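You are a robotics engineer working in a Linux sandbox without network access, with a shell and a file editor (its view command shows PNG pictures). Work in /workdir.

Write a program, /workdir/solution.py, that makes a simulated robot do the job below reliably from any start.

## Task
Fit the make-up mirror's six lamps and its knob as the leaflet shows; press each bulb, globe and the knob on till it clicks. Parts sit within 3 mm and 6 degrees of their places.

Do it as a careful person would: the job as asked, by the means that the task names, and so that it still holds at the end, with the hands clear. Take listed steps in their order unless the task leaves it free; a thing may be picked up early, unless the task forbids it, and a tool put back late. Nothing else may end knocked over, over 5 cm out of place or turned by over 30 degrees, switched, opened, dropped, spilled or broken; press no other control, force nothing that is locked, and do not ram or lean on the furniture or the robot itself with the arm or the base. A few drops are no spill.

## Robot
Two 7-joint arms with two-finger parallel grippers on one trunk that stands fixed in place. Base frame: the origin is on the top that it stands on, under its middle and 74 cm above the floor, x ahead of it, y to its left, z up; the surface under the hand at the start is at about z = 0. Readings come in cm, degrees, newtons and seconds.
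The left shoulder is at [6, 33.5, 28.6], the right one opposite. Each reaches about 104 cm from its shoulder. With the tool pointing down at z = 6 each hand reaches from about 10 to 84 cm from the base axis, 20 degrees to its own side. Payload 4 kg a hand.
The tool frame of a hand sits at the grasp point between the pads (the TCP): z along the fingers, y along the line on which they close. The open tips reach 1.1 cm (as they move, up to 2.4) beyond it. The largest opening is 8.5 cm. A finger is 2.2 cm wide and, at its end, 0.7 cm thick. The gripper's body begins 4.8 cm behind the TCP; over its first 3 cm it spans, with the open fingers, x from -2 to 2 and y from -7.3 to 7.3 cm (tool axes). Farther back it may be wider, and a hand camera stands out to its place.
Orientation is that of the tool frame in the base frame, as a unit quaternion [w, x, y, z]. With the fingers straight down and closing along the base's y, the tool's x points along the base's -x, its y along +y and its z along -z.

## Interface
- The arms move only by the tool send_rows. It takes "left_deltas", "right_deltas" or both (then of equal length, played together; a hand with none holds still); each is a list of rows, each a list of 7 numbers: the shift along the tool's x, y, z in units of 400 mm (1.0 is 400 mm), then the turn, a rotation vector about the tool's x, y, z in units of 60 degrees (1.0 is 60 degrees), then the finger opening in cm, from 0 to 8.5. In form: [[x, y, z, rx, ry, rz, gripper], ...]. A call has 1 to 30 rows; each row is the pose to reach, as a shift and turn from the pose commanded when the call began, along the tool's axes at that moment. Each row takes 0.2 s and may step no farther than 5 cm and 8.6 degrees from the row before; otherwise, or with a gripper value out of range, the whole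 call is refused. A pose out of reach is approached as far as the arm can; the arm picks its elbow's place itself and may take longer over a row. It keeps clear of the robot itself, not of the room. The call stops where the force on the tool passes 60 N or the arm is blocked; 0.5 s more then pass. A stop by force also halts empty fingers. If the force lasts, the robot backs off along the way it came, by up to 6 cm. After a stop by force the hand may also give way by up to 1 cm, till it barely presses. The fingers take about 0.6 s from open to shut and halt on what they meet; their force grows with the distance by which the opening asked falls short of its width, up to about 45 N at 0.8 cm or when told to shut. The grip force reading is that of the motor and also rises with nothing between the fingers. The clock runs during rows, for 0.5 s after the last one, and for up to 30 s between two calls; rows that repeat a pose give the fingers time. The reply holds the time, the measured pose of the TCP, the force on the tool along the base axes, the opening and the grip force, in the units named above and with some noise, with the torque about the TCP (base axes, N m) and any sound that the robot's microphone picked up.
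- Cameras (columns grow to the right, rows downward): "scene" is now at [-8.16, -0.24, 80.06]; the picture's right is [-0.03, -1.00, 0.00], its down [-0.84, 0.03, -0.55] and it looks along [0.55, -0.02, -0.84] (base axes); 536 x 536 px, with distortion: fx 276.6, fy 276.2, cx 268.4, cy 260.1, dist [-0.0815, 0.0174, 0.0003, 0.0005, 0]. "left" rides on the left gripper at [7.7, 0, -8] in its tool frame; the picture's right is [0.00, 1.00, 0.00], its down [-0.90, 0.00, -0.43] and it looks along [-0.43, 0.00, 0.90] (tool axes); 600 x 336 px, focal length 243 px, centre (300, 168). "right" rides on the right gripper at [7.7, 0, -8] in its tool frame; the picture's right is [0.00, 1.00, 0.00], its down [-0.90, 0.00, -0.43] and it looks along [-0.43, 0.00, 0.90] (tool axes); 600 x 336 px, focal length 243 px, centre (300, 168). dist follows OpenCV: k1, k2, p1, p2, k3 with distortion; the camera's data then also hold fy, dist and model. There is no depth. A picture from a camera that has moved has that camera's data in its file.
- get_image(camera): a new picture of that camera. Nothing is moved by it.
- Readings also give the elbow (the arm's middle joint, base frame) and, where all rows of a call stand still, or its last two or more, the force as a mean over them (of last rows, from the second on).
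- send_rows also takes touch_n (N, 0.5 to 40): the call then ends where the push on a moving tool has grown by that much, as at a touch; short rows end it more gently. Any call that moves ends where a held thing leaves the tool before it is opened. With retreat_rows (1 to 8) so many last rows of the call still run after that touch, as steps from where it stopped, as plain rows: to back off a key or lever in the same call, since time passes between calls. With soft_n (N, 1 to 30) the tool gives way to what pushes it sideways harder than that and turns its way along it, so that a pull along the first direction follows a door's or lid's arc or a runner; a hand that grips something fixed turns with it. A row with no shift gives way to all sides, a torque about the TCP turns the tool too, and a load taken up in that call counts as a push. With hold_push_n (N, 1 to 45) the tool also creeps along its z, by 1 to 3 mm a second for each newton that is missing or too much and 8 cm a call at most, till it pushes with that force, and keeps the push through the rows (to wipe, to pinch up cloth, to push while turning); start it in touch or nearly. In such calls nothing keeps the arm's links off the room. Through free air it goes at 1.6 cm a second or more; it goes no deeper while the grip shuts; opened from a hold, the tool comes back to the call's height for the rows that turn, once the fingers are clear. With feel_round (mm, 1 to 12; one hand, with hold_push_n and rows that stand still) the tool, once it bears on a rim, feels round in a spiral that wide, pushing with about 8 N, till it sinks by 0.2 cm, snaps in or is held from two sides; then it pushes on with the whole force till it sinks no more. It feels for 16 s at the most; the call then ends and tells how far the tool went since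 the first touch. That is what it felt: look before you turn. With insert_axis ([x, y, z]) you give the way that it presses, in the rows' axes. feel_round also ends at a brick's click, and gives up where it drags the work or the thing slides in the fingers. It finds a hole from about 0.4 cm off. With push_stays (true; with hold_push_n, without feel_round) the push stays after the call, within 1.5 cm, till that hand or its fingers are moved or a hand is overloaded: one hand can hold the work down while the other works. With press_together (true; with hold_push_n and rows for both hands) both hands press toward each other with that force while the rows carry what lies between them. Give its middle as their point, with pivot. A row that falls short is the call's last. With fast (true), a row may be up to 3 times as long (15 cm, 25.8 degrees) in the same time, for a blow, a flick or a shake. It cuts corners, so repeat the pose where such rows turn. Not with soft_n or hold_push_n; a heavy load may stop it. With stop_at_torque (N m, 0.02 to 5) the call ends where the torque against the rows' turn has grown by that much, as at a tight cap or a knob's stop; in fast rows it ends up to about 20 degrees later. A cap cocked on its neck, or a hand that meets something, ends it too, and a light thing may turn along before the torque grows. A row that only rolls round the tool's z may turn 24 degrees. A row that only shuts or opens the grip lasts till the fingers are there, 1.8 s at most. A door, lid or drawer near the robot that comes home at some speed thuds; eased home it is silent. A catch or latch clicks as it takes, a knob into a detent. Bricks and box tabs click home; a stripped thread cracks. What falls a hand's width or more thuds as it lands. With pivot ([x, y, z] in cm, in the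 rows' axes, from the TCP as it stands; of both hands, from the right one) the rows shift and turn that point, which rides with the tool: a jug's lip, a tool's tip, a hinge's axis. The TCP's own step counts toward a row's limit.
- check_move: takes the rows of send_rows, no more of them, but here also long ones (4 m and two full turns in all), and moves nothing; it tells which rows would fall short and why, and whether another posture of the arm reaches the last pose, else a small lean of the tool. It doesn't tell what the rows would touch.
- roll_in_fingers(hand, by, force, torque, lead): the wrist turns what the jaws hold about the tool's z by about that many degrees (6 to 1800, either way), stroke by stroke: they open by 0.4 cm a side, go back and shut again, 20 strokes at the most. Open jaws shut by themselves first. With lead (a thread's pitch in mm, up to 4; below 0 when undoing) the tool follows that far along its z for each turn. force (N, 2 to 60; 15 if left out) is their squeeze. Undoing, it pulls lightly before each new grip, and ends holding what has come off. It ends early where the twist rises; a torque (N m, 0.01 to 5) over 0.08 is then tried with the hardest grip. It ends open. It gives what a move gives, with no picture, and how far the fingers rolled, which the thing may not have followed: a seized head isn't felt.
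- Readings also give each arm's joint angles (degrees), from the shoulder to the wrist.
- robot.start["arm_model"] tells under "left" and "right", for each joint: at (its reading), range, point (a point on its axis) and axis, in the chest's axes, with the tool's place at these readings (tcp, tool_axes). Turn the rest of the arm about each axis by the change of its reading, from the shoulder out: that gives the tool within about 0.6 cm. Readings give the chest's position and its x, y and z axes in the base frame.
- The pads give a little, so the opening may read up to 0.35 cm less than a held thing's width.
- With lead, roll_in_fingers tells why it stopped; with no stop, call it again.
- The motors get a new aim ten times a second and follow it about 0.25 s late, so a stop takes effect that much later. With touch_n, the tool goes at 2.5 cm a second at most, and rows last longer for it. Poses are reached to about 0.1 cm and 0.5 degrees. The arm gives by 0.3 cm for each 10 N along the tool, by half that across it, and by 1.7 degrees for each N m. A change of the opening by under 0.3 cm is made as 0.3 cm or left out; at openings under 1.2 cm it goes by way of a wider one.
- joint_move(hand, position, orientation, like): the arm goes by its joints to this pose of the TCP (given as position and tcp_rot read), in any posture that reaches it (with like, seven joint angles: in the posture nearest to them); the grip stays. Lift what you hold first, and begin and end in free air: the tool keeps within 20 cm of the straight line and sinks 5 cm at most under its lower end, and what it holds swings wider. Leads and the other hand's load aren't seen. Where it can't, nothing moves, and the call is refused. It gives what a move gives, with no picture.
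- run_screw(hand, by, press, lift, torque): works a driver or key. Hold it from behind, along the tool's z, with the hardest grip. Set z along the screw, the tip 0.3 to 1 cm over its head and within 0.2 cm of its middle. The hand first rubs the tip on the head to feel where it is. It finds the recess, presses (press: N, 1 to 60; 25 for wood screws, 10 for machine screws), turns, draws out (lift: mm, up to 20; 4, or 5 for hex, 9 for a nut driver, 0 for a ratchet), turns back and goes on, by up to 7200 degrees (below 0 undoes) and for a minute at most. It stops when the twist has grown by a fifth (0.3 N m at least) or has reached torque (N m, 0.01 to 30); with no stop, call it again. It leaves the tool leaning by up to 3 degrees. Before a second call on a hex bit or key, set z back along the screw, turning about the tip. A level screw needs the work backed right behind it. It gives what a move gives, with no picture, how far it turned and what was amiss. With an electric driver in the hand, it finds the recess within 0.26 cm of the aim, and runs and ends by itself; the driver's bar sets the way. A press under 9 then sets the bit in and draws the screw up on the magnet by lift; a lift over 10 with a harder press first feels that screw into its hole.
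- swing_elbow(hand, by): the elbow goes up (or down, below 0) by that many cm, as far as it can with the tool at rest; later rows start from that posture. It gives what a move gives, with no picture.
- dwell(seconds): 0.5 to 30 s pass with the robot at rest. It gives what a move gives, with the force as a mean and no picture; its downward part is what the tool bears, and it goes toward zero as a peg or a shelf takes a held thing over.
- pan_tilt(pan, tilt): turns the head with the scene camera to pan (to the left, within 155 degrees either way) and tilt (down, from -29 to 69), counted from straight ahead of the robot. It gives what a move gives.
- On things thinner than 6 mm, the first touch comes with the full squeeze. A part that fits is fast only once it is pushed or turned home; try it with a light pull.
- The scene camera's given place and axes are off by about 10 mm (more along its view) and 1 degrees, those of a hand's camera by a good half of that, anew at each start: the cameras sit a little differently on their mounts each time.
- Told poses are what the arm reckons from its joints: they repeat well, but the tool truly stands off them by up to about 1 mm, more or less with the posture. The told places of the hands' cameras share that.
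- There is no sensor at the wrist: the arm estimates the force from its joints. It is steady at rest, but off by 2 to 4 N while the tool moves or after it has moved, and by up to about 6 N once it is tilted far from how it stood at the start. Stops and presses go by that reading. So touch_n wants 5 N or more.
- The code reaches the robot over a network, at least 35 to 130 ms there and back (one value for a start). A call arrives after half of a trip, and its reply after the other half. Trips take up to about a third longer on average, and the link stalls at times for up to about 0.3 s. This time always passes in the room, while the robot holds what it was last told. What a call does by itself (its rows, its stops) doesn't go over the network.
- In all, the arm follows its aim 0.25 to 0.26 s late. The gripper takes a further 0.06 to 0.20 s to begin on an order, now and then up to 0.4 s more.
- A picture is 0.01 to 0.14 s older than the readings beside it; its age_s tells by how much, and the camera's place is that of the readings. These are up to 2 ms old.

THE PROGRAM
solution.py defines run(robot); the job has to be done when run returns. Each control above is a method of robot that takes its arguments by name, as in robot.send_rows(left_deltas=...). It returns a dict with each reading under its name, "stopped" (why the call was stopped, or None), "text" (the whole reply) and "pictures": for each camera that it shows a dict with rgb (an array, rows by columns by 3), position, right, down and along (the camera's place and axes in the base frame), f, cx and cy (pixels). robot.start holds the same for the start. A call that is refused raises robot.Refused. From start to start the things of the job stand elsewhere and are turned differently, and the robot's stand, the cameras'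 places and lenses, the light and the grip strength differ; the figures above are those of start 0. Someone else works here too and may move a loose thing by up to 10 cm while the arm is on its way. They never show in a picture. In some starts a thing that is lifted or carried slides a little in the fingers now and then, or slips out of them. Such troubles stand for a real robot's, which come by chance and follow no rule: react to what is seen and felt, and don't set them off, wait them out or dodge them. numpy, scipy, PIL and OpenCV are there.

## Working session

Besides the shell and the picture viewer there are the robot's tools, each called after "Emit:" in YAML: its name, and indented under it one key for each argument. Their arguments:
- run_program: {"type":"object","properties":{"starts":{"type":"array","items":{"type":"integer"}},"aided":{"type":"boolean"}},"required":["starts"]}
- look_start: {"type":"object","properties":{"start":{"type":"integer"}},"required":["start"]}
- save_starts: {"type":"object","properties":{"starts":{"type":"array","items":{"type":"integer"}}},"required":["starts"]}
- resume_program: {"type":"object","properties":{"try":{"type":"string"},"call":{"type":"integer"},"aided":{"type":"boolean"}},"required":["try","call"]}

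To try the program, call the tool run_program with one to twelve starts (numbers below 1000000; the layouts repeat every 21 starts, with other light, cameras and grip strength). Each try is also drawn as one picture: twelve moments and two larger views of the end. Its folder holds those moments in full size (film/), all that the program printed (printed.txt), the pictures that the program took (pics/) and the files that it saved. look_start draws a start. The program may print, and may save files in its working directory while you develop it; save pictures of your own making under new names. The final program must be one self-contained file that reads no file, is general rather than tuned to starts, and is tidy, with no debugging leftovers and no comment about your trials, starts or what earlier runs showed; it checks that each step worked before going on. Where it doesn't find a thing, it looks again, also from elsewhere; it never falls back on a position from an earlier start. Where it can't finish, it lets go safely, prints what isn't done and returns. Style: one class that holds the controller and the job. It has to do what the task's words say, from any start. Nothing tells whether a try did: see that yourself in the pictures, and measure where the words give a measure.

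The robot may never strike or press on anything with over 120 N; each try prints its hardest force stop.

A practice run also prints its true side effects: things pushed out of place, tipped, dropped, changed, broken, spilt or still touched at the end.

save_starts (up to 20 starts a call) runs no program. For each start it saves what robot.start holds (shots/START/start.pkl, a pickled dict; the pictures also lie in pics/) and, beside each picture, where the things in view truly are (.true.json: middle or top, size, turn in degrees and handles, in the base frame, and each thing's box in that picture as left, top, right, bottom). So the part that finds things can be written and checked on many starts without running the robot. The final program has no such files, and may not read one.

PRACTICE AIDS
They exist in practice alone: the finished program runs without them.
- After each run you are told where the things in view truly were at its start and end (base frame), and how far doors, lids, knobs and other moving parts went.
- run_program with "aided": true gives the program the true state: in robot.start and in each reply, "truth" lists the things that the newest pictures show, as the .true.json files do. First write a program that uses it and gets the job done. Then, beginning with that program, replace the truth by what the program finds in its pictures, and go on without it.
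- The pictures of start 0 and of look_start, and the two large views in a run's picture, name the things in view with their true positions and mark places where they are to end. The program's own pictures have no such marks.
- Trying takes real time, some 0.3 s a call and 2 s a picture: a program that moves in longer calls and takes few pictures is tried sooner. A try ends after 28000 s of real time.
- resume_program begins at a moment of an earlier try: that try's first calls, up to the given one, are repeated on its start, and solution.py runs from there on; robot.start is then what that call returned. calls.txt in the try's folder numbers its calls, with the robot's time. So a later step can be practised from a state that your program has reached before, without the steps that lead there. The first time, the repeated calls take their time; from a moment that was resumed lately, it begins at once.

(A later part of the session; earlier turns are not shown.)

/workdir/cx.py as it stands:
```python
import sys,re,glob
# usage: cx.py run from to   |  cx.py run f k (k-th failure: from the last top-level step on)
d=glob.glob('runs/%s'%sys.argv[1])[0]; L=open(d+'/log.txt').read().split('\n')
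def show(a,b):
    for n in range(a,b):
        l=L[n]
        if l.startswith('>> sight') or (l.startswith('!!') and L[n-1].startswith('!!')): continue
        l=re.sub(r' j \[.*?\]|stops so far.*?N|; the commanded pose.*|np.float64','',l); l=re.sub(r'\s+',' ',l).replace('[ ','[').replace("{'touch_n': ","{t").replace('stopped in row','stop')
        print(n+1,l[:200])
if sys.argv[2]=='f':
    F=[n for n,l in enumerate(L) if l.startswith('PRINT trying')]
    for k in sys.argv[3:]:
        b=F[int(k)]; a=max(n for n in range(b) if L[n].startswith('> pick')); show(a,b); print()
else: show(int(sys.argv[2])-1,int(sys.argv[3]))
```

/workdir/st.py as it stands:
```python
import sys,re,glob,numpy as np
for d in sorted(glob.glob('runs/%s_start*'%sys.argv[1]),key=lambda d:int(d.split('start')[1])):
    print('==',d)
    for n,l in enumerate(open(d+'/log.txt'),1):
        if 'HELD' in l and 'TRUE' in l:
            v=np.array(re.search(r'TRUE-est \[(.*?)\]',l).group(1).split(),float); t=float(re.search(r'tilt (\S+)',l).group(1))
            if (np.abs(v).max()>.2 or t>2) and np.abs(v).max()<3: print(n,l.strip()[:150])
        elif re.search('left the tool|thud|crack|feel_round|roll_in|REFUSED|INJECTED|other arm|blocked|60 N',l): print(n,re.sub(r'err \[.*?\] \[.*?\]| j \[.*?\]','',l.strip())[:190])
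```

Emit:
run_program:
  starts: [100,101,102,103,104,105,106,107,108,109,110,111]

```text
start 100: the program ran to its end; ended at 2109 s after 1312 calls; force stops 0; side effects: none; picture: runs/024_start100/film.png
truly, at the start (base frame, cm): lamp collar middle [36.4, -27.7, 1.0], turned 88.0 degrees; lamp collar middle [43.9, -27.9, 1.0], turned 88.0 degrees; lamp collar middle [51.4, -28.2, 1.0], turned 88.0 degrees; lamp collar middle [36.5, 35.5, 1.0], turned 90.0 degrees; lamp collar middle [48.5, 51.0, 0.5], turned -51.0 degrees; lamp collar middle [57.8, 38.5, 1.0], turned -101.0 degrees; plug-in bulb middle [36.6, -21.5, 2.6], turned 178.0 degrees; opal globe middle [36.2, -35.1, 3.2], turned 88.0 degrees; plug-in bulb middle [44.1, -21.7, 2.6], turned 178.0 degrees; opal globe middle [43.7, -35.3, 3.2], turned 88.0 degrees; plug-in bulb middle [51.6, -22.0, 2.6], turned 178.0 degrees; opal globe middle [51.1, -35.6, 3.2], turned 88.0 degrees; plug-in bulb middle [36.5, 29.3, 2.6], turned 180.0 degrees; opal globe middle [36.5, 42.9, 3.2], turned 90.0 degrees; plug-in bulb middle [41.7, 27.7, 1.3], turned -119.0 degrees; opal globe middle [36.6, 51.3, 2.7], turned 14.0 degrees
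truly, at the end (base frame, cm): lamp collar middle [38.1, -9.7, 3.7], turned 118.0 degrees; lamp collar middle [47.0, -9.7, 3.7], turned 119.0 degrees; lamp collar middle [56.0, -9.7, 3.7], turned 103.0 degrees; lamp collar middle [38.0, 17.7, 3.7], turned 90.0 degrees; lamp collar middle [47.0, 17.7, 3.7], turned -66.0 degrees; lamp collar middle [56.1, 17.7, 3.7], turned -100.0 degrees; opal globe middle [38.0, -9.7, 6.9], turned 133.0 degrees; opal globe middle [47.0, -9.7, 6.9], turned 132.0 degrees; opal globe middle [56.0, -9.7, 6.9], turned 132.0 degrees; opal globe middle [38.0, 17.7, 6.9], turned 60.0 degrees; opal globe middle [47.0, 17.7, 6.9], turned -16.0 degrees; opal globe middle [56.0, 17.7, 6.9], turned 75.0 degrees; dimmer knob middle [48.0, 35.0, 1.4], turned 66.0 degrees; purple tray middle [47.0, 36.5, 0.8], turned 90.0 degrees; teal tray middle [46.8, -29.0, 0.8], turned 88.0 degrees
trying again: the left arm fell short of its goal
trying again: the left arm fell short of its goal
trying again: the left arm fell short of its goal
trying again: the left arm fell short of its goal
trying again: the left arm fell short of its goal
trying again: the left arm fell short of its goal
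trying again: the left arm fell short of its goal
trying again: the left arm fell short of its goal
trying again: the left arm fell short of its goal
trying again: the left arm fell short of its goal
trying again: the left arm fell short of its goal
trying again: the left arm fell short of its goal
trying again: the left arm fell short of its goal
trying again: the left arm fell short of its goal
trying again: the left arm fell short of its goal
trying again: the left arm fell short of its goal
trying again: the left arm fell short of its goal
trying again: the left arm fell short of its goal
trying again: the left arm fell short of its goal
not fitted: 1 x knob
t 2109.1 calls 1312 clicks 12

start 101: the program ran to its end; ended at 865 s after 575 calls; force stops 0; side effects: none; picture: runs/024_start101/film.png
truly, at the start (base frame, cm): lamp collar middle [35.7, -38.2, 1.0], turned 89.0 degrees; lamp collar middle [43.2, -38.3, 1.0], turned 89.0 degrees; lamp collar middle [50.7, -38.3, 1.0], turned 89.0 degrees; lamp collar middle [55.0, 41.3, 0.5], turned 114.0 degrees; lamp collar middle [44.0, 25.5, 1.0], turned 90.0 degrees; lamp collar middle [50.1, 23.0, 1.0], turned 175.0 degrees; plug-in bulb middle [35.8, -32.0, 2.6], turned 179.0 degrees; opal globe middle [35.6, -45.6, 3.2], turned 89.0 degrees; plug-in bulb middle [43.3, -32.1, 2.6], turned 179.0 degrees; opal globe middle [43.1, -45.7, 3.2], turned 89.0 degrees; plug-in bulb middle [50.8, -32.1, 2.6], turned 179.0 degrees; opal globe middle [50.6, -45.7, 3.2], turned 89.0 degrees; plug-in bulb middle [25.8, 24.3, 0.8], turned 144.0 degrees; opal globe middle [46.8, 40.9, 2.7], turned -164.0 degrees; plug-in bulb middle [60.6, 18.6, 1.3], turned -171.0 degrees; opal globe middle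 [36.5, 25.7, 3.2], turned -36.0 degrees
truly, at the end (base frame, cm): lamp collar middle [38.0, -19.7, 3.7], turned 135.0 degrees; lamp collar middle [47.0, -19.7, 3.7], turned 119.0 degrees; lamp collar middle [56.0, -19.6, 3.7], turned 120.0 degrees; lamp collar middle [56.0, 7.7, 3.7], turned 69.0 degrees; lamp collar middle [38.0, 7.6, 3.7], turned 60.0 degrees; lamp collar middle [47.0, 7.7, 3.7], turned 145.0 degrees; opal globe middle [38.0, -19.7, 6.9], turned 133.0 degrees; opal globe middle [47.0, -19.7, 6.9], turned 149.0 degrees; opal globe middle [56.0, -19.7, 6.9], turned 135.0 degrees; opal globe middle [47.0, 7.7, 6.9], turned 151.0 degrees; opal globe middle [38.0, 7.7, 6.9], turned -51.0 degrees; opal globe middle [56.0, 7.7, 6.9], turned 73.0 degrees; dimmer knob middle [58.6, -6.0, 4.1], turned 28.0 degrees; teal tray middle [46.2, -39.3, 0.8], turned 90.0 degrees; purple tray middle [47.0, 26.5, 0.8], turned 90.0 degrees
all six lamps and the knob are fitted
t 865.4 calls 575 clicks 13

start 102: the program ran to its end; ended at 1083 s after 680 calls; force stops 0; side effects: none; picture: runs/024_start102/film.png
truly, at the start (base frame, cm): lamp collar middle [38.4, -37.8, 1.0], turned 90.0 degrees; lamp collar middle [45.9, -37.8, 1.0], turned 90.0 degrees; lamp collar middle [53.4, -37.7, 1.0], turned 90.0 degrees; lamp collar middle [41.8, 25.5, 1.0], turned -179.0 degrees; lamp collar middle [37.2, 40.9, 0.5], turned -79.0 degrees; lamp collar middle [51.3, 28.2, 1.0], turned -7.0 degrees; plug-in bulb middle [38.4, -31.6, 2.6], turned -180.0 degrees; opal globe middle [38.5, -45.2, 3.2], turned 90.0 degrees; plug-in bulb middle [45.9, -31.6, 2.6], turned -180.0 degrees; opal globe middle [46.0, -45.2, 3.2], turned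 90.0 degrees; plug-in bulb middle [53.4, -31.5, 2.6], turned -180.0 degrees; opal globe middle [53.5, -45.1, 3.2], turned 90.0 degrees; plug-in bulb middle [29.2, 22.8, 0.8], turned 32.0 degrees; opal globe middle [36.5, 32.9, 3.2], turned 90.0 degrees; plug-in bulb middle [47.7, 18.8, 1.3], turned 74.0 degrees; opal globe middle [44.0, 32.9, 3.2], turned 90.0 degrees
truly, at the end (base frame, cm): lamp collar middle [38.0, -19.7, 3.7], turned 105.0 degrees; lamp collar middle [47.0, -19.7, 3.7], turned 120.0 degrees; lamp collar middle [56.0, -19.6, 3.7], turned 105.0 degrees; lamp collar middle [47.0, 7.6, 3.7], turned 166.0 degrees; lamp collar middle [38.0, 7.6, 3.7], turned -139.0 degrees; lamp collar middle [56.0, 7.6, 3.7], turned -38.0 degrees; opal globe middle [38.0, -19.7, 6.9], turned 136.0 degrees; opal globe middle [47.0, -19.7, 6.9], turned 150.0 degrees; opal globe middle [56.0, -19.7, 6.9], turned 136.0 degrees; opal globe middle [38.0, 7.7, 6.9], turned 60.0 degrees; opal globe middle [47.0, 7.7, 6.9], turned 60.0 degrees; opal globe middle [56.0, 7.7, 6.9], turned -30.0 degrees; dimmer knob middle [58.6, -6.0, 4.1], turned 152.0 degrees; teal tray middle [48.9, -38.7, 0.8], turned 90.0 degrees; purple tray middle [47.0, 26.5, 0.8], turned 90.0 degrees
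trying again: the collar has moved
trying again: the collar has moved
trying again: the bulb has shifted in the fingers and is taken anew
all six lamps and the knob are fitted
t 1083.0 calls 680 clicks 13

start 103: the program ran to its end; ended at 1071 s after 655 calls; force stops 0; side effects: none; picture: runs/024_start103/film.png
truly, at the start (base frame, cm): lamp collar middle [36.5, -37.5, 1.0], turned 90.0 degrees; lamp collar middle [44.0, -37.5, 1.0], turned 90.0 degrees; lamp collar middle [51.5, -37.5, 1.0], turned 90.0 degrees; lamp collar middle [36.5, 25.5, 1.0], turned 90.0 degrees; lamp collar middle [44.0, 25.5, 1.0], turned 90.0 degrees; lamp collar middle [55.8, 41.2, 0.5], turned 168.0 degrees; plug-in bulb middle [36.5, -31.3, 2.6], turned 180.0 degrees; opal globe middle [36.5, -44.9, 3.2], turned 90.0 degrees; plug-in bulb middle [44.0, -31.3, 2.6], turned 180.0 degrees; opal globe middle [44.0, -44.9, 3.2], turned 90.0 degrees; plug-in bulb middle [51.5, -31.3, 2.6], turned 180.0 degrees; opal globe middle [51.5, -44.9, 3.2], turned 90.0 degrees; plug-in bulb middle [23.5, 27.9, 0.8], turned 51.0 degrees; opal globe middle [36.5, 32.9, 3.2], turned 90.0 degrees; plug-in bulb middle [42.0, 22.0, 1.3], turned 118.0 degrees; opal globe middle [44.0, 32.9, 3.2], turned 90.0 degrees
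truly, at the end (base frame, cm): lamp collar middle [38.0, -19.7, 3.7], turned 136.0 degrees; lamp collar middle [47.0, -19.6, 3.7], turned 121.0 degrees; lamp collar middle [56.0, -19.7, 3.7], turned 106.0 degrees; lamp collar middle [38.0, 7.7, 3.7], turned 75.0 degrees; lamp collar middle [47.0, 7.6, 3.7], turned 60.0 degrees; lamp collar middle [56.0, 7.6, 3.7], turned 124.0 degrees; opal globe middle [38.0, -19.7, 6.9], turned 135.0 degrees; opal globe middle [47.0, -19.7, 6.9], turned 120.0 degrees; opal globe middle [56.0, -19.7, 6.9], turned 121.0 degrees; opal globe middle [38.0, 7.7, 6.9], turned 45.0 degrees; opal globe middle [47.0, 7.7, 6.9], turned 45.0 degrees; opal globe middle [56.0, 7.7, 6.9], turned 86.0 degrees; dimmer knob middle [58.6, -6.0, 4.1], turned -167.0 degrees; teal tray middle [46.9, -38.5, 0.8], turned 90.0 degrees; purple tray middle [47.0, 26.5, 0.8], turned 90.0 degrees
trying again: the bulb has shifted in the fingers and is taken anew
all six lamps and the knob are fitted
t 1070.6 calls 655 clicks 13

start 104: the program ran to its end; ended at 934 s after 578 calls; force stops 0; side effects: none; picture: runs/024_start104/film.png
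truly, at the start (base frame, cm): lamp collar middle [36.5, -32.5, 1.0], turned 90.0 degrees; lamp collar middle [44.0, -32.5, 1.0], turned 90.0 degrees; lamp collar middle [51.5, -32.5, 1.0], turned 90.0 degrees; lamp collar middle [43.7, 38.0, 1.0], turned -145.0 degrees; lamp collar middle [49.2, 27.2, 1.0], turned -73.0 degrees; lamp collar middle [57.8, 45.0, 0.5], turned 116.0 degrees; plug-in bulb middle [36.5, -26.3, 2.6], turned 180.0 degrees; opal globe middle [36.5, -39.9, 3.2], turned 90.0 degrees; plug-in bulb middle [44.0, -26.3, 2.6], turned 180.0 degrees; opal globe middle [44.0, -39.9, 3.2], turned 90.0 degrees; plug-in bulb middle [51.5, -26.3, 2.6], turned 180.0 degrees; opal globe middle [51.5, -39.9, 3.2], turned 90.0 degrees; plug-in bulb middle [28.2, 28.7, 0.8], turned -165.0 degrees; opal globe middle [34.8, 45.5, 2.7], turned -85.0 degrees; plug-in bulb middle [55.8, 24.1, 1.3], turned -135.0 degrees; opal globe middle [49.9, 45.9, 2.7], turned 165.0 degrees
truly, at the end (base frame, cm): lamp collar middle [38.0, -14.6, 3.7], turned 120.0 degrees; lamp collar middle [47.0, -14.6, 3.7], turned 120.0 degrees; lamp collar middle [55.9, -14.7, 3.7], turned 105.0 degrees; lamp collar middle [38.0, 12.7, 3.7], turned 170.0 degrees; lamp collar middle [47.0, 12.6, 3.7], turned -88.0 degrees; lamp collar middle [56.0, 12.6, 3.7], turned 87.0 degrees; opal globe middle [38.0, -14.7, 6.9], turned 136.0 degrees; opal globe middle [47.0, -14.7, 6.9], turned 136.0 degrees; opal globe middle [56.0, -14.7, 6.9], turned 138.0 degrees; opal globe middle [38.0, 12.7, 6.9], turned -149.0 degrees; opal globe middle [47.0, 12.7, 6.9], turned 119.0 degrees; opal globe middle [56.0, 12.7, 6.9], turned 75.0 degrees; dimmer knob middle [58.6, -1.0, 4.1], turned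 -92.0 degrees; teal tray middle [46.9, -33.5, 0.8], turned 90.0 degrees; purple tray middle [47.0, 31.5, 0.8], turned 90.0 degrees
all six lamps and the knob are fitted
t 934.0 calls 578 clicks 13

start 105: the program ran to its end; ended at 958 s after 603 calls; force stops 0; side effects: none; picture: runs/024_start105/film.png
truly, at the start (base frame, cm): lamp collar middle [36.4, -37.9, 1.0], turned 93.0 degrees; lamp collar middle [43.9, -37.5, 1.0], turned 93.0 degrees; lamp collar middle [51.4, -37.1, 1.0], turned 93.0 degrees; lamp collar middle [36.5, 25.5, 1.0], turned 90.0 degrees; lamp collar middle [45.4, 41.3, 0.5], turned -136.0 degrees; lamp collar middle [51.5, 25.5, 1.0], turned 90.0 degrees; plug-in bulb middle [36.1, -31.7, 2.6], turned -177.0 degrees; opal globe middle [36.8, -45.3, 3.2], turned 93.0 degrees; plug-in bulb middle [43.6, -31.3, 2.6], turned -177.0 degrees; opal globe middle [44.3, -44.9, 3.2], turned 93.0 degrees; plug-in bulb middle [51.1, -30.9, 2.6], turned -177.0 degrees; opal globe middle [51.8, -44.5, 3.2], turned 93.0 degrees; plug-in bulb middle [29.1, 27.0, 0.8], turned 75.0 degrees; opal globe middle [37.2, 42.5, 2.7], turned -60.0 degrees; plug-in bulb middle [56.7, 18.5, 1.3], turned -172.0 degrees; opal globe middle [44.6, 26.5, 3.2], turned -81.0 degrees
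truly, at the end (base frame, cm): lamp collar middle [38.0, -19.7, 3.7], turned 137.0 degrees; lamp collar middle [47.0, -19.7, 3.7], turned 122.0 degrees; lamp collar middle [56.0, -19.7, 3.7], turned 122.0 degrees; lamp collar middle [38.0, 7.6, 3.7], turned 60.0 degrees; lamp collar middle [47.0, 7.7, 3.7], turned 179.0 degrees; lamp collar middle [56.0, 7.7, 3.7], turned 60.0 degrees; opal globe middle [38.0, -19.7, 6.9], turned 137.0 degrees; opal globe middle [47.0, -19.7, 6.9], turned 139.0 degrees; opal globe middle [56.0, -19.7, 6.9], turned 140.0 degrees; opal globe middle [38.0, 7.7, 6.9], turned -117.0 degrees; opal globe middle [47.0, 7.7, 6.9], turned -96.0 degrees; opal globe middle [56.0, 7.7, 6.9], turned -178.0 degrees; dimmer knob middle [58.6, -6.0, 4.1], turned 66.0 degrees; teal tray middle [46.9, -38.4, 0.8], turned 93.0 degrees; purple tray middle [47.0, 26.5, 0.8], turned 90.0 degrees
all six lamps and the knob are fitted
t 957.8 calls 603 clicks 13

start 106: the program ran to its end; ended at 1035 s after 634 calls; force stops 0; side effects: none; picture: runs/024_start106/film.png
truly, at the start (base frame, cm): lamp collar middle [36.5, -37.5, 1.0], turned 90.0 degrees; lamp collar middle [44.0, -37.5, 1.0], turned 90.0 degrees; lamp collar middle [51.5, -37.5, 1.0], turned 90.0 degrees; lamp collar middle [50.9, 25.2, 1.0], turned -34.0 degrees; lamp collar middle [42.5, 24.6, 1.0], turned 118.0 degrees; lamp collar middle [44.0, 33.1, 1.0], turned -59.0 degrees; plug-in bulb middle [36.5, -31.3, 2.6], turned 180.0 degrees; opal globe middle [36.5, -44.9, 3.2], turned 90.0 degrees; plug-in bulb middle [44.0, -31.3, 2.6], turned 180.0 degrees; opal globe middle [44.0, -44.9, 3.2], turned 90.0 degrees; plug-in bulb middle [51.5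, -31.3, 2.6], turned 180.0 degrees; opal globe middle [51.5, -44.9, 3.2], turned 90.0 degrees; plug-in bulb middle [34.3, 22.5, 1.3], turned -149.0 degrees; opal globe middle [58.8, 23.1, 3.2], turned 2.0 degrees; plug-in bulb middle [53.0, 17.1, 1.3], turned -107.0 degrees; opal globe middle [36.2, 41.3, 2.7], turned -74.0 degrees
truly, at the end (base frame, cm): lamp collar middle [38.0, -19.7, 3.7], turned 135.0 degrees; lamp collar middle [47.0, -19.6, 3.7], turned 120.0 degrees; lamp collar middle [56.0, -19.7, 3.7], turned 120.0 degrees; lamp collar middle [56.0, 7.6, 3.7], turned -63.0 degrees; lamp collar middle [38.0, 7.7, 3.7], turned 88.0 degrees; lamp collar middle [47.0, 7.7, 3.7], turned -89.0 degrees; opal globe middle [38.0, -19.7, 6.9], turned 134.0 degrees; opal globe middle [47.0, -19.7, 6.9], turned 135.0 degrees; opal globe middle [56.0, -19.7, 6.9], turned 135.0 degrees; opal globe middle [56.0, 7.7, 6.9], turned -14.0 degrees; opal globe middle [38.0, 7.7, 6.9], turned -134.0 degrees; opal globe middle [47.0, 7.7, 6.9], turned 103.0 degrees; dimmer knob middle [58.6, -6.0, 4.1], turned 86.0 degrees; teal tray middle [46.9, -38.5, 0.8], turned 90.0 degrees; purple tray middle [47.0, 26.5, 0.8], turned 90.0 degrees
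trying again: the fingers did not get down beside the bulb
all six lamps and the knob are fitted
t 1034.8 calls 634 clicks 13

start 107: the program ran to its end; ended at 1217 s after 776 calls; force stops 0; side effects: none; picture: runs/024_start107/film.png
truly, at the start (base frame, cm): lamp collar middle [36.5, -37.5, 1.0], turned 90.0 degrees; lamp collar middle [44.0, -37.5, 1.0], turned 90.0 degrees; lamp collar middle [51.5, -37.5, 1.0], turned 90.0 degrees; lamp collar middle [36.5, 25.5, 1.0], turned 90.0 degrees; lamp collar middle [44.0, 25.5, 1.0], turned 90.0 degrees; lamp collar middle [51.5, 25.5, 1.0], turned 90.0 degrees; plug-in bulb middle [36.5, -31.3, 2.6], turned 180.0 degrees; opal globe middle [36.5, -44.9, 3.2], turned 90.0 degrees; plug-in bulb middle [44.0, -31.3, 2.6], turned 180.0 degrees; opal globe middle [44.0, -44.9, 3.2], turned 90.0 degrees; plug-in bulb middle [51.5, -31.3, 2.6], turned 180.0 degrees; opal globe middle [51.5, -44.9, 3.2], turned 90.0 degrees; plug-in bulb middle [36.5, 19.3, 2.6], turned 180.0 degrees; opal globe middle [39.7, 34.6, 3.2], turned 74.0 degrees; plug-in bulb middle [55.1, 20.5, 1.3], turned 10.0 degrees; opal globe middle [53.8, 41.3, 2.7], turned -89.0 degrees
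truly, at the end (base frame, cm): lamp collar middle [38.0, -19.7, 3.7], turned 135.0 degrees; lamp collar middle [46.9, -19.7, 3.7], turned 120.0 degrees; lamp collar middle [55.9, -19.7, 3.7], turned 120.0 degrees; lamp collar middle [38.0, 7.6, 3.7], turned 60.0 degrees; lamp collar middle [47.0, 7.7, 3.7], turned 60.0 degrees; lamp collar middle [55.9, 7.6, 3.7], turned 75.0 degrees; opal globe middle [38.0, -19.7, 6.9], turned 134.0 degrees; opal globe middle [47.0, -19.7, 6.9], turned 135.0 degrees; opal globe middle [56.0, -19.7, 6.9], turned 120.0 degrees; opal globe middle [38.0, 7.7, 6.9], turned 44.0 degrees; opal globe middle [56.0, 7.7, 6.9], turned -121.0 degrees; opal globe middle [47.0, 7.7, 6.9], turned 60.0 degrees; dimmer knob middle [58.6, -6.0, 4.1], turned -172.0 degrees; teal tray middle [46.9, -38.5, 0.8], turned 90.0 degrees; purple tray middle [47.0, 26.5, 0.8], turned 90.0 degrees
trying again: something is in the way of the bulb
trying again: the bulb slipped out of the left hand
trying again: the bulb has shifted in the fingers and is taken anew
trying again: the bulb has shifted in the fingers and is taken anew
trying again: the bulb slipped out of the left hand
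all six lamps and the knob are fitted
t 1217.4 calls 776 clicks 13

start 108: the program ran to its end; ended at 916 s after 575 calls; force stops 0; side effects: none; picture: runs/024_start108/film.png
truly, at the start (base frame, cm): lamp collar middle [36.5, -37.5, 1.0], turned 90.0 degrees; lamp collar middle [44.0, -37.5, 1.0], turned 90.0 degrees; lamp collar middle [51.5, -37.5, 1.0], turned 90.0 degrees; lamp collar middle [46.1, 23.3, 1.0], turned -67.0 degrees; lamp collar middle [39.5, 41.3, 0.5], turned -126.0 degrees; lamp collar middle [57.6, 25.7, 1.0], turned 20.0 degrees; plug-in bulb middle [36.5, -31.3, 2.6], turned 180.0 degrees; opal globe middle [36.5, -44.9, 3.2], turned 90.0 degrees; plug-in bulb middle [44.0, -31.3, 2.6], turned 180.0 degrees; opal globe middle [44.0, -44.9, 3.2], turned 90.0 degrees; plug-in bulb middle [51.5, -31.3, 2.6], turned 180.0 degrees; opal globe middle [51.5, -44.9, 3.2], turned 90.0 degrees; plug-in bulb middle [20.8, 21.7, 0.8], turned 11.0 degrees; opal globe middle [36.5, 32.9, 3.2], turned 90.0 degrees; plug-in bulb middle [59.1, 19.1, 1.3], turned 109.0 degrees; opal globe middle [44.0, 32.9, 3.2], turned 90.0 degrees
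truly, at the end (base frame, cm): lamp collar middle [38.1, -19.7, 3.7], turned 135.0 degrees; lamp collar middle [47.1, -19.7, 3.7], turned 120.0 degrees; lamp collar middle [56.1, -19.7, 3.7], turned 105.0 degrees; lamp collar middle [47.0, 7.7, 3.7], turned -80.0 degrees; lamp collar middle [38.1, 7.6, 3.7], turned 174.0 degrees; lamp collar middle [56.0, 7.6, 3.7], turned 5.0 degrees; opal globe middle [38.0, -19.7, 6.9], turned 135.0 degrees; opal globe middle [47.0, -19.7, 6.9], turned 135.0 degrees; opal globe middle [56.0, -19.7, 6.9], turned 135.0 degrees; opal globe middle [38.0, 7.7, 6.9], turned 60.0 degrees; opal globe middle [47.0, 7.7, 6.9], turned 73.0 degrees; opal globe middle [56.0, 7.7, 6.9], turned -100.0 degrees; dimmer knob middle [58.6, -6.0, 4.1], turned 40.0 degrees; teal tray middle [46.9, -38.5, 0.8], turned 90.0 degrees; purple tray middle [47.0, 26.5, 0.8], turned 90.0 degrees
all six lamps and the knob are fitted
t 916.4 calls 575 clicks 13

start 109: the program ran to its end; ended at 1235 s after 772 calls; force stops 0; side effects: none; picture: runs/024_start109/film.png
truly, at the start (base frame, cm): lamp collar middle [36.5, -27.5, 1.0], turned 90.0 degrees; lamp collar middle [44.0, -27.5, 1.0], turned 90.0 degrees; lamp collar middle [51.5, -27.5, 1.0], turned 90.0 degrees; lamp collar middle [44.2, 42.8, 1.0], turned -4.0 degrees; lamp collar middle [44.0, 35.5, 1.0], turned 90.0 degrees; lamp collar middle [51.5, 35.5, 1.0], turned 90.0 degrees; plug-in bulb middle [36.5, -21.3, 2.6], turned -180.0 degrees; opal globe middle [36.5, -34.9, 3.2], turned 90.0 degrees; plug-in bulb middle [44.0, -21.3, 2.6], turned 180.0 degrees; opal globe middle [44.0, -34.9, 3.2], turned 90.0 degrees; plug-in bulb middle [51.5, -21.3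, 2.6], turned -180.0 degrees; opal globe middle [51.5, -34.9, 3.2], turned 90.0 degrees; plug-in bulb middle [26.8, 34.1, 0.8], turned 117.0 degrees; opal globe middle [36.5, 42.9, 3.2], turned 90.0 degrees; plug-in bulb middle [40.9, 27.9, 1.3], turned -134.0 degrees; opal globe middle [41.3, 51.0, 2.7], turned -43.0 degrees
truly, at the end (base frame, cm): lamp collar middle [37.9, -9.7, 3.7], turned 105.0 degrees; lamp collar middle [47.0, -9.6, 3.7], turned 111.0 degrees; lamp collar middle [56.0, -9.6, 3.7], turned 105.0 degrees; lamp collar middle [47.0, 17.6, 3.7], turned -35.0 degrees; lamp collar middle [38.0, 17.7, 3.7], turned 69.0 degrees; lamp collar middle [56.0, 17.6, 3.7], turned 75.0 degrees; opal globe middle [38.0, -9.7, 6.9], turned 120.0 degrees; opal globe middle [47.0, -9.7, 6.9], turned 107.0 degrees; opal globe middle [56.0, -9.7, 6.9], turned 105.0 degrees; opal globe middle [38.0, 17.7, 6.9], turned 45.0 degrees; opal globe middle [47.0, 17.7, 6.9], turned -90.0 degrees; opal globe middle [56.0, 17.7, 6.9], turned 57.0 degrees; dimmer knob middle [58.6, 4.0, 4.1], turned -59.0 degrees; purple tray middle [47.0, 36.5, 0.8], turned 90.0 degrees; teal tray middle [46.9, -28.5, 0.8], turned 90.0 degrees
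trying again: the bulb would not go in
trying again: the globe is no longer under the hand
all six lamps and the knob are fitted
t 1234.8 calls 772 clicks 13

start 110: the program ran to its end; ended at 1027 s after 644 calls; force stops 0; side effects: none; picture: runs/024_start110/film.png
truly, at the start (base frame, cm): lamp collar middle [36.4, -32.5, 1.0], turned 89.0 degrees; lamp collar middle [43.9, -32.6, 1.0], turned 89.0 degrees; lamp collar middle [51.4, -32.7, 1.0], turned 89.0 degrees; lamp collar middle [39.2, 45.5, 0.5], turned -115.0 degrees; lamp collar middle [44.0, 30.5, 1.0], turned 90.0 degrees; lamp collar middle [57.5, 29.0, 1.0], turned 66.0 degrees; plug-in bulb middle [36.5, -26.3, 2.6], turned 179.0 degrees; opal globe middle [36.3, -39.9, 3.2], turned 89.0 degrees; plug-in bulb middle [44.0, -26.4, 2.6], turned 179.0 degrees; opal globe middle [43.8, -40.0, 3.2], turned 89.0 degrees; plug-in bulb middle [51.5, -26.5, 2.6], turned 179.0 degrees; opal globe middle [51.3, -40.1, 3.2], turned 89.0 degrees; plug-in bulb middle [22.3, 32.6, 0.8], turned 155.0 degrees; opal globe middle [36.5, 37.9, 3.2], turned 90.0 degrees; plug-in bulb middle [48.3, 24.3, 1.3], turned 114.0 degrees; opal globe middle [36.9, 28.8, 3.2], turned -95.0 degrees
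truly, at the end (base frame, cm): lamp collar middle [38.0, -14.6, 3.7], turned 105.0 degrees; lamp collar middle [47.0, -14.6, 3.7], turned 104.0 degrees; lamp collar middle [56.0, -14.6, 3.7], turned 104.0 degrees; lamp collar middle [38.0, 12.7, 3.7], turned -175.0 degrees; lamp collar middle [47.0, 12.6, 3.7], turned 60.0 degrees; lamp collar middle [56.0, 12.6, 3.7], turned 36.0 degrees; opal globe middle [38.0, -14.7, 6.9], turned 126.0 degrees; opal globe middle [47.0, -14.7, 6.9], turned 150.0 degrees; opal globe middle [56.0, -14.7, 6.9], turned 135.0 degrees; opal globe middle [38.0, 12.7, 6.9], turned 44.0 degrees; opal globe middle [47.0, 12.7, 6.9], turned -112.0 degrees; opal globe middle [56.0, 12.7, 6.9], turned 179.0 degrees; dimmer knob middle [58.6, -1.0, 4.1], turned -178.0 degrees; teal tray middle [46.8, -33.7, 0.8], turned 89.0 degrees; purple tray middle [47.0, 31.5, 0.8], turned 90.0 degrees
trying again: the collar is no longer under the hand
all six lamps and the knob are fitted
t 1026.9 calls 644 clicks 13

start 111: the program ran to its end; ended at 892 s after 577 calls; force stops 0; side effects: none; picture: runs/024_start111/film.png
truly, at the start (base frame, cm): lamp collar middle [36.5, -37.5, 1.0], turned 90.0 degrees; lamp collar middle [44.0, -37.5, 1.0], turned 90.0 degrees; lamp collar middle [51.5, -37.5, 1.0], turned 90.0 degrees; lamp collar middle [36.5, 25.5, 1.0], turned 90.0 degrees; lamp collar middle [44.0, 25.5, 1.0], turned 90.0 degrees; lamp collar middle [54.5, 34.4, 1.0], turned 56.0 degrees; plug-in bulb middle [36.5, -31.3, 2.6], turned 180.0 degrees; opal globe middle [36.5, -44.9, 3.2], turned 90.0 degrees; plug-in bulb middle [44.0, -31.3, 2.6], turned 180.0 degrees; opal globe middle [44.0, -44.9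, 3.2], turned 90.0 degrees; plug-in bulb middle [51.5, -31.3, 2.6], turned 180.0 degrees; opal globe middle [51.5, -44.9, 3.2], turned 90.0 degrees; plug-in bulb middle [36.5, 19.3, 2.6], turned 180.0 degrees; opal globe middle [36.5, 32.9, 3.2], turned 90.0 degrees; plug-in bulb middle [63.7, 20.0, 0.8], turned 12.0 degrees; opal globe middle [44.0, 32.9, 3.2], turned 90.0 degrees
truly, at the end (base frame, cm): lamp collar middle [38.1, -19.7, 3.7], turned 120.0 degrees; lamp collar middle [47.0, -19.6, 3.7], turned 105.0 degrees; lamp collar middle [56.0, -19.6, 3.7], turned 105.0 degrees; lamp collar middle [38.0, 7.6, 3.7], turned 60.0 degrees; lamp collar middle [47.0, 7.7, 3.7], turned 75.0 degrees; lamp collar middle [55.9, 7.7, 3.7], turned 26.0 degrees; opal globe middle [38.0, -19.7, 6.9], turned 151.0 degrees; opal globe middle [47.0, -19.7, 6.9], turned 135.0 degrees; opal globe middle [56.0, -19.7, 6.9], turned 135.0 degrees; opal globe middle [38.0, 7.7, 6.9], turned 61.0 degrees; opal globe middle [56.0, 7.7, 6.9], turned 75.0 degrees; opal globe middle [47.0, 7.7, 6.9], turned -129.0 degrees; dimmer knob middle [58.6, -6.0, 4.1], turned 70.0 degrees; teal tray middle [46.9, -38.5, 0.8], turned 90.0 degrees; purple tray middle [47.0, 26.5, 0.8], turned 90.0 degrees
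trying again: the bulb is not where it was
all six lamps and the knob are fitted
t 892.3 calls 577 clicks 13
```

```bash
cd /workdir && python3 cx.py 024_start100 f 0 | cut -c1-330; grep -n "fell short\|short of" runs/024_start100/log.txt | head -3; n=$(grep -n "examine_knob" runs/024_start100/log.txt | head -1 | cut -d: -f1); sed -n "$((n-3)),$((n+5))p" runs/024_start100/log.txt | cut -c1-420
```

```text
921 > pick left knob(45.7,39.1,1.4)0.83 grasp([45.68 39.11 3.48] open 4.0 tilt 0 cost 0.0)
922 >> examine_knob left knob(45.7,39.1,1.4)0.83
923  #534 833.2 l [39.18 39.1 13.46] n8 err [-0. -0.01 0.03] [-0.1 -0.2 0.2] F [0 -2 0] w 0.0 
924  #535 pic 99 left
925  = knob knob(45.7,39.1,1.4)0.83 heading 0 
926  #536 835.5 l [45.75 39.07 13.3 ] n6 err [0.07 -0.07 0.04] [0.3 0.3 0.1] F [-2 0 0] w 4.0 
928  [0. 1. 0. 0. 0. 0.]]
929  #537 pic 100 left
930  = moved [0.07 0.05] turned 0.0 
931  #538 837.6 l [45.82 39.13 13.25] n6 err [0.07 -0.06 -0.01] [0.1 -0.1 -0.3] F [-1 0 0] w 4.0 
932 >> reach_down left knob(45.7,39.2,1.4)0.83 grasp([45.75 39.19 3.48] open 4.0 tilt 0 cost 0.0)
933  #539 841.3 l [45.74 39.19 5.37] n16 err [-0.01 -0. 0.04] [0.1 -0.1 -0.3] F [0 0 2] w 4.0 {t7} 
934 >>> sight left knob(45.7,39.2,1.4)0.83
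935  #540 pic 101 left
936  = moved [-0.04 -0.08] turned 0.0 
937  #541 842.1 l [45.75 39.09 5.33] n1 err [0.04 -0.02 -0. ] [0.1 -0.1 -0.3] F [0 1 2] w 4.0 
938  #542 843.9 l [45.67 39.13 3.54] n6 err [-0.04 0.02 0.06] [0. -0.3 -0.3] F [-1 0 1] w 4.0 {t7} 
939 >>> sight left knob(45.7,39.1,1.4)0.83
940  #543 pic 102 left
941  = moved [-0.03 0.01] turned 0.0 
942  #544 845.8 l [45.67 39.12 3.53] n2 err [-0.04 0.01 0.05] [0. -0.3 -0.3] F [-1 0 1] w 2.56 
943  #545 847.7 l [45.78 39.23 14.1 ] n3 err [0.07 0.12 0.01] [0. -0.3 -0.3] F [-1 -2 0] w 2.56 
944  = pick True
945 > fit left knob 0
946 >> insert left knob 0
947 >>> line_up left knob 0
948  #546 851.4 l [54.77 4.95 14.02] n12 err [-0.92 3.73 -0.06] [-0.2 0.2 1.2] F [0 0 -1] w 2.56 left hand out of reach, approached as far as the arm can: row 12 (row 12: joint 1 at its end (1 is at the s
949  #547 852.2 l [54.9 4.98 14. ] n1 err [-0.79 3.76 -0.08] [-0.2 0.2 1.7] F [0 0 -1] w 2.56 left hand out of reach, approached as far as the arm can: row 1 (row 1: joint 1 at its end (1 is at the should
950  #548 852.9 l [54.92 4.88 14.02] n1 err [-0.77 3.66 -0.06] [-0.2 0.2 1.7] F [0 0 -1] w 2.56 left hand out of reach, approached as far as the arm can: row 1 (row 1: joint 1 at its end (1 is at the shou
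951 !! line_up RuntimeError('the left arm fell short of its goal')

951:!! line_up RuntimeError('the left arm fell short of its goal')
952:!! insert RuntimeError('the left arm fell short of its goal')
953:!! fit RuntimeError('the left arm fell short of its goal')
  #532 829.9  l [46.86 17.56 14.03] n1 err [-0.06 -0.02 -0.08] [-0.1 -0.  -0.1] F [-1  0 -1] w 0.0 j [127  57 -82]  
  #533 830.7  l [46.87 17.52 14.08] n1 err [-0.03 -0.05 -0.01] [-0.1  0.1 -0.1] F [-1  0 -1] w 0.0 j [127  57 -82]  
> pick left knob(45.7,39.1,1.4)0.83 grasp([45.68 39.11  3.48] open 4.0 tilt 0 cost 0.0)
>> examine_knob left knob(45.7,39.1,1.4)0.83
  #534 833.2  l [39.18 39.1  13.46] n8 err [-0.   -0.01  0.03] [-0.1 -0.2  0.2] F [ 0 -2  0] w 0.0 j [111  52 -33]  
  #535 pic 99 left
   = knob knob(45.7,39.1,1.4)0.83 heading 0 
  #536 835.5  l [45.75 39.07 13.3 ] n6 err [ 0.07 -0.07  0.04] [0.3 0.3 0.1] F [-2  0  0] w 4.0 j [123  54 -57]  
>> sight left knob(45.7,39.1,1.4)0.83 [[1. 0. 0. 0. 0. 0.]
```

```bash
cd /workdir && python3 st.py 024 | cut -c1-200 | head -70; grep -c feel_round runs/024_start*/log.txt | tr '\n' ' '
```

```text
== runs/024_start100
683 #398 633.7  r [47.   -9.72  8.41] n3  F [-3 -2  0] w 4.84 {'hold_push_n': 10, 'feel_round': 4, 'insert_axis': [0.001930538582293204, -0.0005196066577600758, 0.9999980015128547]} the right to
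== runs/024_start101
== runs/024_start102
1003 #586 944.7  l [46.86  7.48  8.53] n3  F [ 4 11  9] w 4.85 {'hold_push_n': 10, 'feel_round': 4, 'insert_axis': [-0.0009973108581969846, 0.0017328026333803333, 0.9999980013810453]} the left to
1096 #639 1023.2  l [56.09  7.67  8.59] n3  F [-1 -2  6] w 4.71 {'hold_push_n': 10, 'feel_round': 4, 'insert_axis': [-0.002803334029338099, -0.00036565226469627374, 0.9999960038003854]} the left 
== runs/024_start103
== runs/024_start104
877 #510 816.5  l [47.02 12.63  8.55] n3  F [-2  1  1] w 4.67 {'hold_push_n': 10, 'feel_round': 4, 'insert_axis': [0.005464196711081594, 0.0014640527058974102, 0.9999839994239791]} the left tool
924 #537 871.8  l [37.99 12.65  8.47] n3  F [-1  0  8] w 4.73 {'hold_push_n': 10, 'feel_round': 4, 'insert_axis': [0.0018471392331173675, -0.0007656432102640163, 0.9999980009315658]} the left to
== runs/024_start105
== runs/024_start106
920 #539 887.3  l [56.02  7.69  8.53] n3  F [0 0 1] w 4.73 {'hold_push_n': 10, 'feel_round': 4, 'insert_axis': [0.0003719620598698932, 0.00280371402116984, 0.9999960004079579]} the left tool wen
968 #567 928.9  l [47.05  7.62  8.5 ] n3  F [1 0 1] w 4.85 {'hold_push_n': 10, 'feel_round': 4, 'insert_axis': [-0.0, -0.0, 0.9999999999999992]} the left tool went since the first touch: [-0.04,
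1015 #594 972.4  l [38.07  7.59  8.54] n3  F [0 0 1] w 4.85 {'hold_push_n': 10, 'feel_round': 4, 'insert_axis': [-0.001075832170181451, 0.0026155919676530454, 0.9999960006239026]} the left tool w
== runs/024_start107
546 #309 464.7  l [56.64 30.63 13.95] n20  F [0 1 1] w 0.0  stopped in row 8 (left hand): the held thing left the tool; the commanded pose is now the measured one
895 #533 852.0  l [47.98 22.5  12.39] n3  F [ 0  0 -1] w 0.0  stopped in row 3 (left hand): the held thing left the tool; the commanded pose is now the measured one
1152 #682 1080.7  l [56.01  7.66  8.58] n3  F [-2 -2  1] w 4.68 {'hold_push_n': 10, 'feel_round': 4, 'insert_axis': [0.005607394401404651, 0.0007439196566770788, 0.9999840017278134]} the left too
== runs/024_start108
785 #458 732.8  r [ 38.03 -19.86   8.55] n3  F [-2  0  0] w 4.68 {'hold_push_n': 10, 'feel_round': 4, 'insert_axis': [-0.0037103192253908988, -0.0024948698239697425, 0.999990004527949]} the righ
== runs/024_start109
== runs/024_start110
946 #550 882.7  l [56.07 12.72  8.45] n3  F [-1  2  1] w 4.68 {'hold_push_n': 10, 'feel_round': 4, 'insert_axis': [0.00036809865043831754, -0.002804751673448484, 0.9999959989277125]} the left to
1039 #603 960.6  l [38.04 12.79  8.49] n3  F [-1 -1  4] w 4.85 {'hold_push_n': 10, 'feel_round': 4, 'insert_axis': [0.0024444673189909934, 0.0014211089646791464, 0.9999960025064285]} the left too
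== runs/024_start111
821 #478 730.9  l [56.05  7.82  8.61] n3  F [-2  1  3] w 4.69 {'hold_push_n': 10, 'feel_round': 4, 'insert_axis': [-0.001215877196403163, 0.0015878396281975512, 0.9999980002019793]} the left too
915 #532 827.1  l [46.89  7.66  8.52] n3  F [-1  3  6] w 4.79 {'hold_push_n': 10, 'feel_round': 4, 'insert_axis': [0.002459633832253373, -0.003732409422135907, 0.9999900096107543]} the left tool
runs/024_start100/log.txt:1 runs/024_start101/log.txt:0 runs/024_start102/log.txt:2 runs/024_start103/log.txt:0 runs/024_start104/log.txt:2 runs/024_start105/log.txt:0 runs/024_start106/log.txt:3 runs/024_start107/log.txt:1 runs/024_start108/log.txt:1 runs/024_start109/log.txt:0 runs/024_start110/log.txt:2 runs/024_start111/log.txt:2 
```

```bash
cd /workdir && grep -E "^  #[0-9]+ [0-9.]+ (swing_elbow)? ?l " runs/024_start100/log.txt | sed -E 's/^  #([0-9]+) [0-9.]+ (swing_elbow)? ?l (\[[^]]*\]).* j (\[[^]]*\]).*/\1 \2 \3 \4/' | awk 'NR%4==0 || /swing/' | sed -n 1,130p | tr -s ' ' | paste - - - ; grep swing_elbow runs/024_start100/log.txt | head -5 | cut -c1-400
```

```text
2 swing_elbow [44.02 47.99 24.01] [142 65 101]	20 [46.9 12.01 13.93] [ 134 56 -144]	28 [43.98 47.99 24.05] [73 99 53]
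29 swing_elbow [44.03 47.95 24.05] [136 65 98]	44 [42.93 31.09 23.97] [130 62 87]	51 [48.51 50.88 3.86] [155 39 46]
57 [48.37 50.99 9.74] [147 48 46]	62 [47.02 17.72 5.62] [135 46 2]	66 [47.01 17.68 7.07] [133 48 2]
71 [57.71 38.52 9.25] [145 54 -31]	77 [57.71 38.5 2.87] [145 48 -36]	82 [55.95 17.66 8.04] [136 57 -61]
86 [56.02 17.67 8.27] [133 58 -63]	90 [36.5 35.47 9.23] [135 34 -74]	96 [36.51 35.53 2.98] [150 22 -87]
102 [38.06 17.8 9.85] [ 127 43 -109]	106 [38.05 17.75 8.25] [ 130 41 -112]	110 [37.96 17.69 9.7 ] [ 127 43 -111]
112 swing_elbow [44.04 47.94 24.03] [139 65 99]	253 [36.51 28.88 12.16] [146 50 32]	259 [36.45 28.89 4.78] [130 55 5]
264 [56.41 17.79 9.85] [137 84 -33]	268 [56.13 17.69 12.45] [133 63 -44]	272 [56.02 17.67 10.72] [134 60 -46]
276 [56.06 17.62 12.76] [132 63 -45]	281 [60.59 41.83 5.19] [120 67 38]	287 [60.58 41.8 4.76] [120 67 38]
291 [44.01 35.96 18.21] [134 64 -60]	299 [43.97 47.95 23.93] [89 84 65]	300 swing_elbow [44.02 48. 23.96] [169 64 111]
322 [40.75 28.07 5.22] [150 29 -17]	328 [40.76 28.07 12.71] [129 45 -16]	332 [40.52 34.2 3.56] [ 156 25 -147]
336 swing_elbow [44.03 48.01 24.01] [161 64 108]	343 [39.01 24.04 23.99] [138 58 85]	349 [38.79 37.21 5.14] [ 155 26 -140]
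355 [38.79 37.13 12.18] [ 143 39 -132]	363 [44.06 46.1 23.68] [78 91 15]	365 swing_elbow [44.05 47.97 23.98] [155 64 106]
460 [51.44 43.01 12.83] [147 52 69]	466 [51.53 42.82 4.64] [149 42 61]	471 [55.98 17.7 9.7 ] [136 59 45]
475 [56.03 17.78 13.8 ] [130 66 45]	479 [56.06 17.72 12.1 ] [131 62 44]	483 [56.13 17.71 14.1 ] [130 65 45]
489 [36.43 42.96 8.73] [148 31 9]	494 [35.18 20.54 15.23] [130 44 2]	499 [37.92 17.82 8.48] [132 40 -20]
503 [37.98 17.79 12.11] [126 45 -15]	507 [38. 17.75 14.07] [123 49 -13]	513 [36.49 51.31 8.29] [153 33 -50]
518 [43.43 15.76 15.18] [130 54 -82]	523 [46.75 17.59 8.52] [133 49 -85]	527 [46.92 17.58 12.11] [129 54 -83]
531 [46.89 17.56 11.96] [129 53 -84]	536 [45.75 39.07 13.3 ] [123 54 -57]	542 [45.67 39.13 3.54] [142 36 -90]
547 [54.9 4.98 14. ] [ 96 90 -118]	551 [48. 35.01 3.54] [ 118 55 -172]	555 [43.97 48.08 23.96] [ 72 101 52]
556 swing_elbow [44. 48. 24.] [160 64 108]	561 [43.04 30.91 24.01] [141 62 91]	566 swing_elbow [44.04 47.98 24.06] [148 65 103]
576 [41.54 34.97 13.27] [145 43 -14]	583 [48.03 35.05 5.3 ] [147 38 -56]	588 [54.44 5.03 13.63] [ 95 90 -102]
592 [47.8 34.88 3.95] [ 119 53 -171]	596 [45.16 43.65 20.34] [ 74 97 -27]	598 swing_elbow [43.8 47.97 23.97] [146 64 102]
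601 [42.98 42.12 23.95] [143 65 106]	608 swing_elbow [44.05 48.05 23.98] [146 65 103]	623 [47.89 34.87 5.33] [145 39 -59]
629 [48.03 34.91 13.59] [137 51 -52]	633 [47.89 35.03 13.54] [ 100 71 -169]	637 [47.97 34.99 13.36] [ 110 62 -162]
640 swing_elbow [43.89 47.96 23.99] [133 66 97]	641 [42.88 53.06 23.93] [133 71 110]	649 [44.04 47.95 23.91] [134 66 97]
650 swing_elbow [44.04 47.96 23.94] [144 65 102]	664 [48.03 35.02 13.21] [146 49 -46]	670 [47.97 34.96 3.1 ] [147 36 -61]
674 [54.61 4.79 13.71] [ 90 94 -104]	678 [48. 35.08 3.09] [ 118 55 -173]	682 swing_elbow [44. 47.98 23.95] [159 64 108]
689 [38.94 24.04 23.99] [137 58 84]	692 swing_elbow [44.01 47.92 23.93] [148 65 103]	704 [47.98 35.09 13.29] [143 50 -33]
710 [48.09 35.08 3.1 ] [146 36 -62]	715 [54.64 4.83 13.71] [ 94 90 -103]	719 [47.93 35.01 3.18] [ 121 52 -171]
723 [43.93 48. 23.98] [ 72 101 52]	724 swing_elbow [43.89 47.94 23.94] [167 64 111]	729 [42.94 30.98 24.01] [140 62 91]
734 swing_elbow [44.03 48. 23.93] [147 64 103]	744 [41.48 34.84 13.21] [146 42 -13]	751 [48.08 34.97 5.33] [146 39 -58]
756 [54.5 4.93 13.58] [ 97 88 -102]	760 [48.06 35.03 3.87] [ 116 56 -173]	764 [45.34 43.68 20.39] [ 72 100 -28]
766 swing_elbow [44.02 48.02 23.97] [142 65 101]	769 [42.97 42.05 23.93] [138 65 104]	776 swing_elbow [43.97 47.94 23.93] [166 64 110]
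791 [48.07 35.06 5.29] [147 38 -56]	797 [48.08 35.05 13.64] [136 51 -52]	801 [48.01 34.95 13.61] [ 100 71 -168]
805 [48.03 34.98 13.3 ] [ 108 65 -164]	808 swing_elbow [44.09 47.91 23.95] [168 64 111]	809 [42.98 52.98 24.01] [156 71 121]
817 [44.09 47.89 23.93] [148 64 103]	818 swing_elbow [44.09 47.9 23.93] [148 64 103]	832 [48.05 35.07 13.25] [144 49 -47]
838 [48.07 35.05 3.19] [146 36 -62]	842 [54.67 4.84 13.69] [ 95 90 -102]	846 [48.06 34.96 3.18] [ 118 55 -173]
850 swing_elbow [44.06 47.92 23.99] [156 64 107]	857 [38.99 23.98 23.95] [138 58 84]	860 swing_elbow [44.03 47.9 23.94] [148 65 103]
872 [48.03 35.02 13.19] [143 49 -33]	878 [48.08 35. 3.18] [146 37 -62]	883 [54.52 4.76 13.79] [ 94 90 -102]
887 [48.03 34.97 3.16] [ 119 54 -173]	891 [44.05 48.02 24.03] [ 72 101 52]	892 swing_elbow [44.07 47.99 23.98] [134 66 97]
897 [43.01 31.07 24.03] [128 62 86]	902 swing_elbow [44. 48.13 23.98] [146 65 103]	912 [41.52 35.01 13.26] [145 43 -14]
919 [48.09 35.02 5.31] [146 39 -57]	924 [54.54 4.99 13.68] [ 93 91 -102]	928 [47.84 35.01 3.88] [ 121 52 -171]
932 [45.23 43.69 20.37] [ 75 98 -26]		
  #2 5.1 swing_elbow l [44.02 47.99 24.01]  F [-1 -1  1] w 8.53 j [142  65 101] {'hand': 'left', 'by': 25} left hand out of reach, approached as far as the arm can: row 1
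  #17 32.8 swing_elbow r [ 44.04 -47.92  24.02]  F [-2 -1  0] w 8.53 j [ 32  65 123] {'hand': 'right', 'by': 25} right hand out of reach, approached as far as the arm can: row 1
  #29 55.2 swing_elbow l [44.03 47.95 24.05]  F [ 0 -1  0] w 8.53 j [136  65  98] {'hand': 'left', 'by': 25} left hand out of reach, approached as far as the arm can: row 1
  #39 68.8 swing_elbow r [ 44.07 -48.08  23.94]  F [-2  1 -1] w 8.53 j [ 31  65 123] {'hand': 'right', 'by': 25} right hand out of reach, approached as far as the arm can: row 1
  #112 181.9 swing_elbow l [44.04 47.94 24.03]  F [0 0 0] w 3.16 j [139  65  99] {'hand': 'left', 'by': 25} left hand out of reach, approached as far as the arm can: row 1
```

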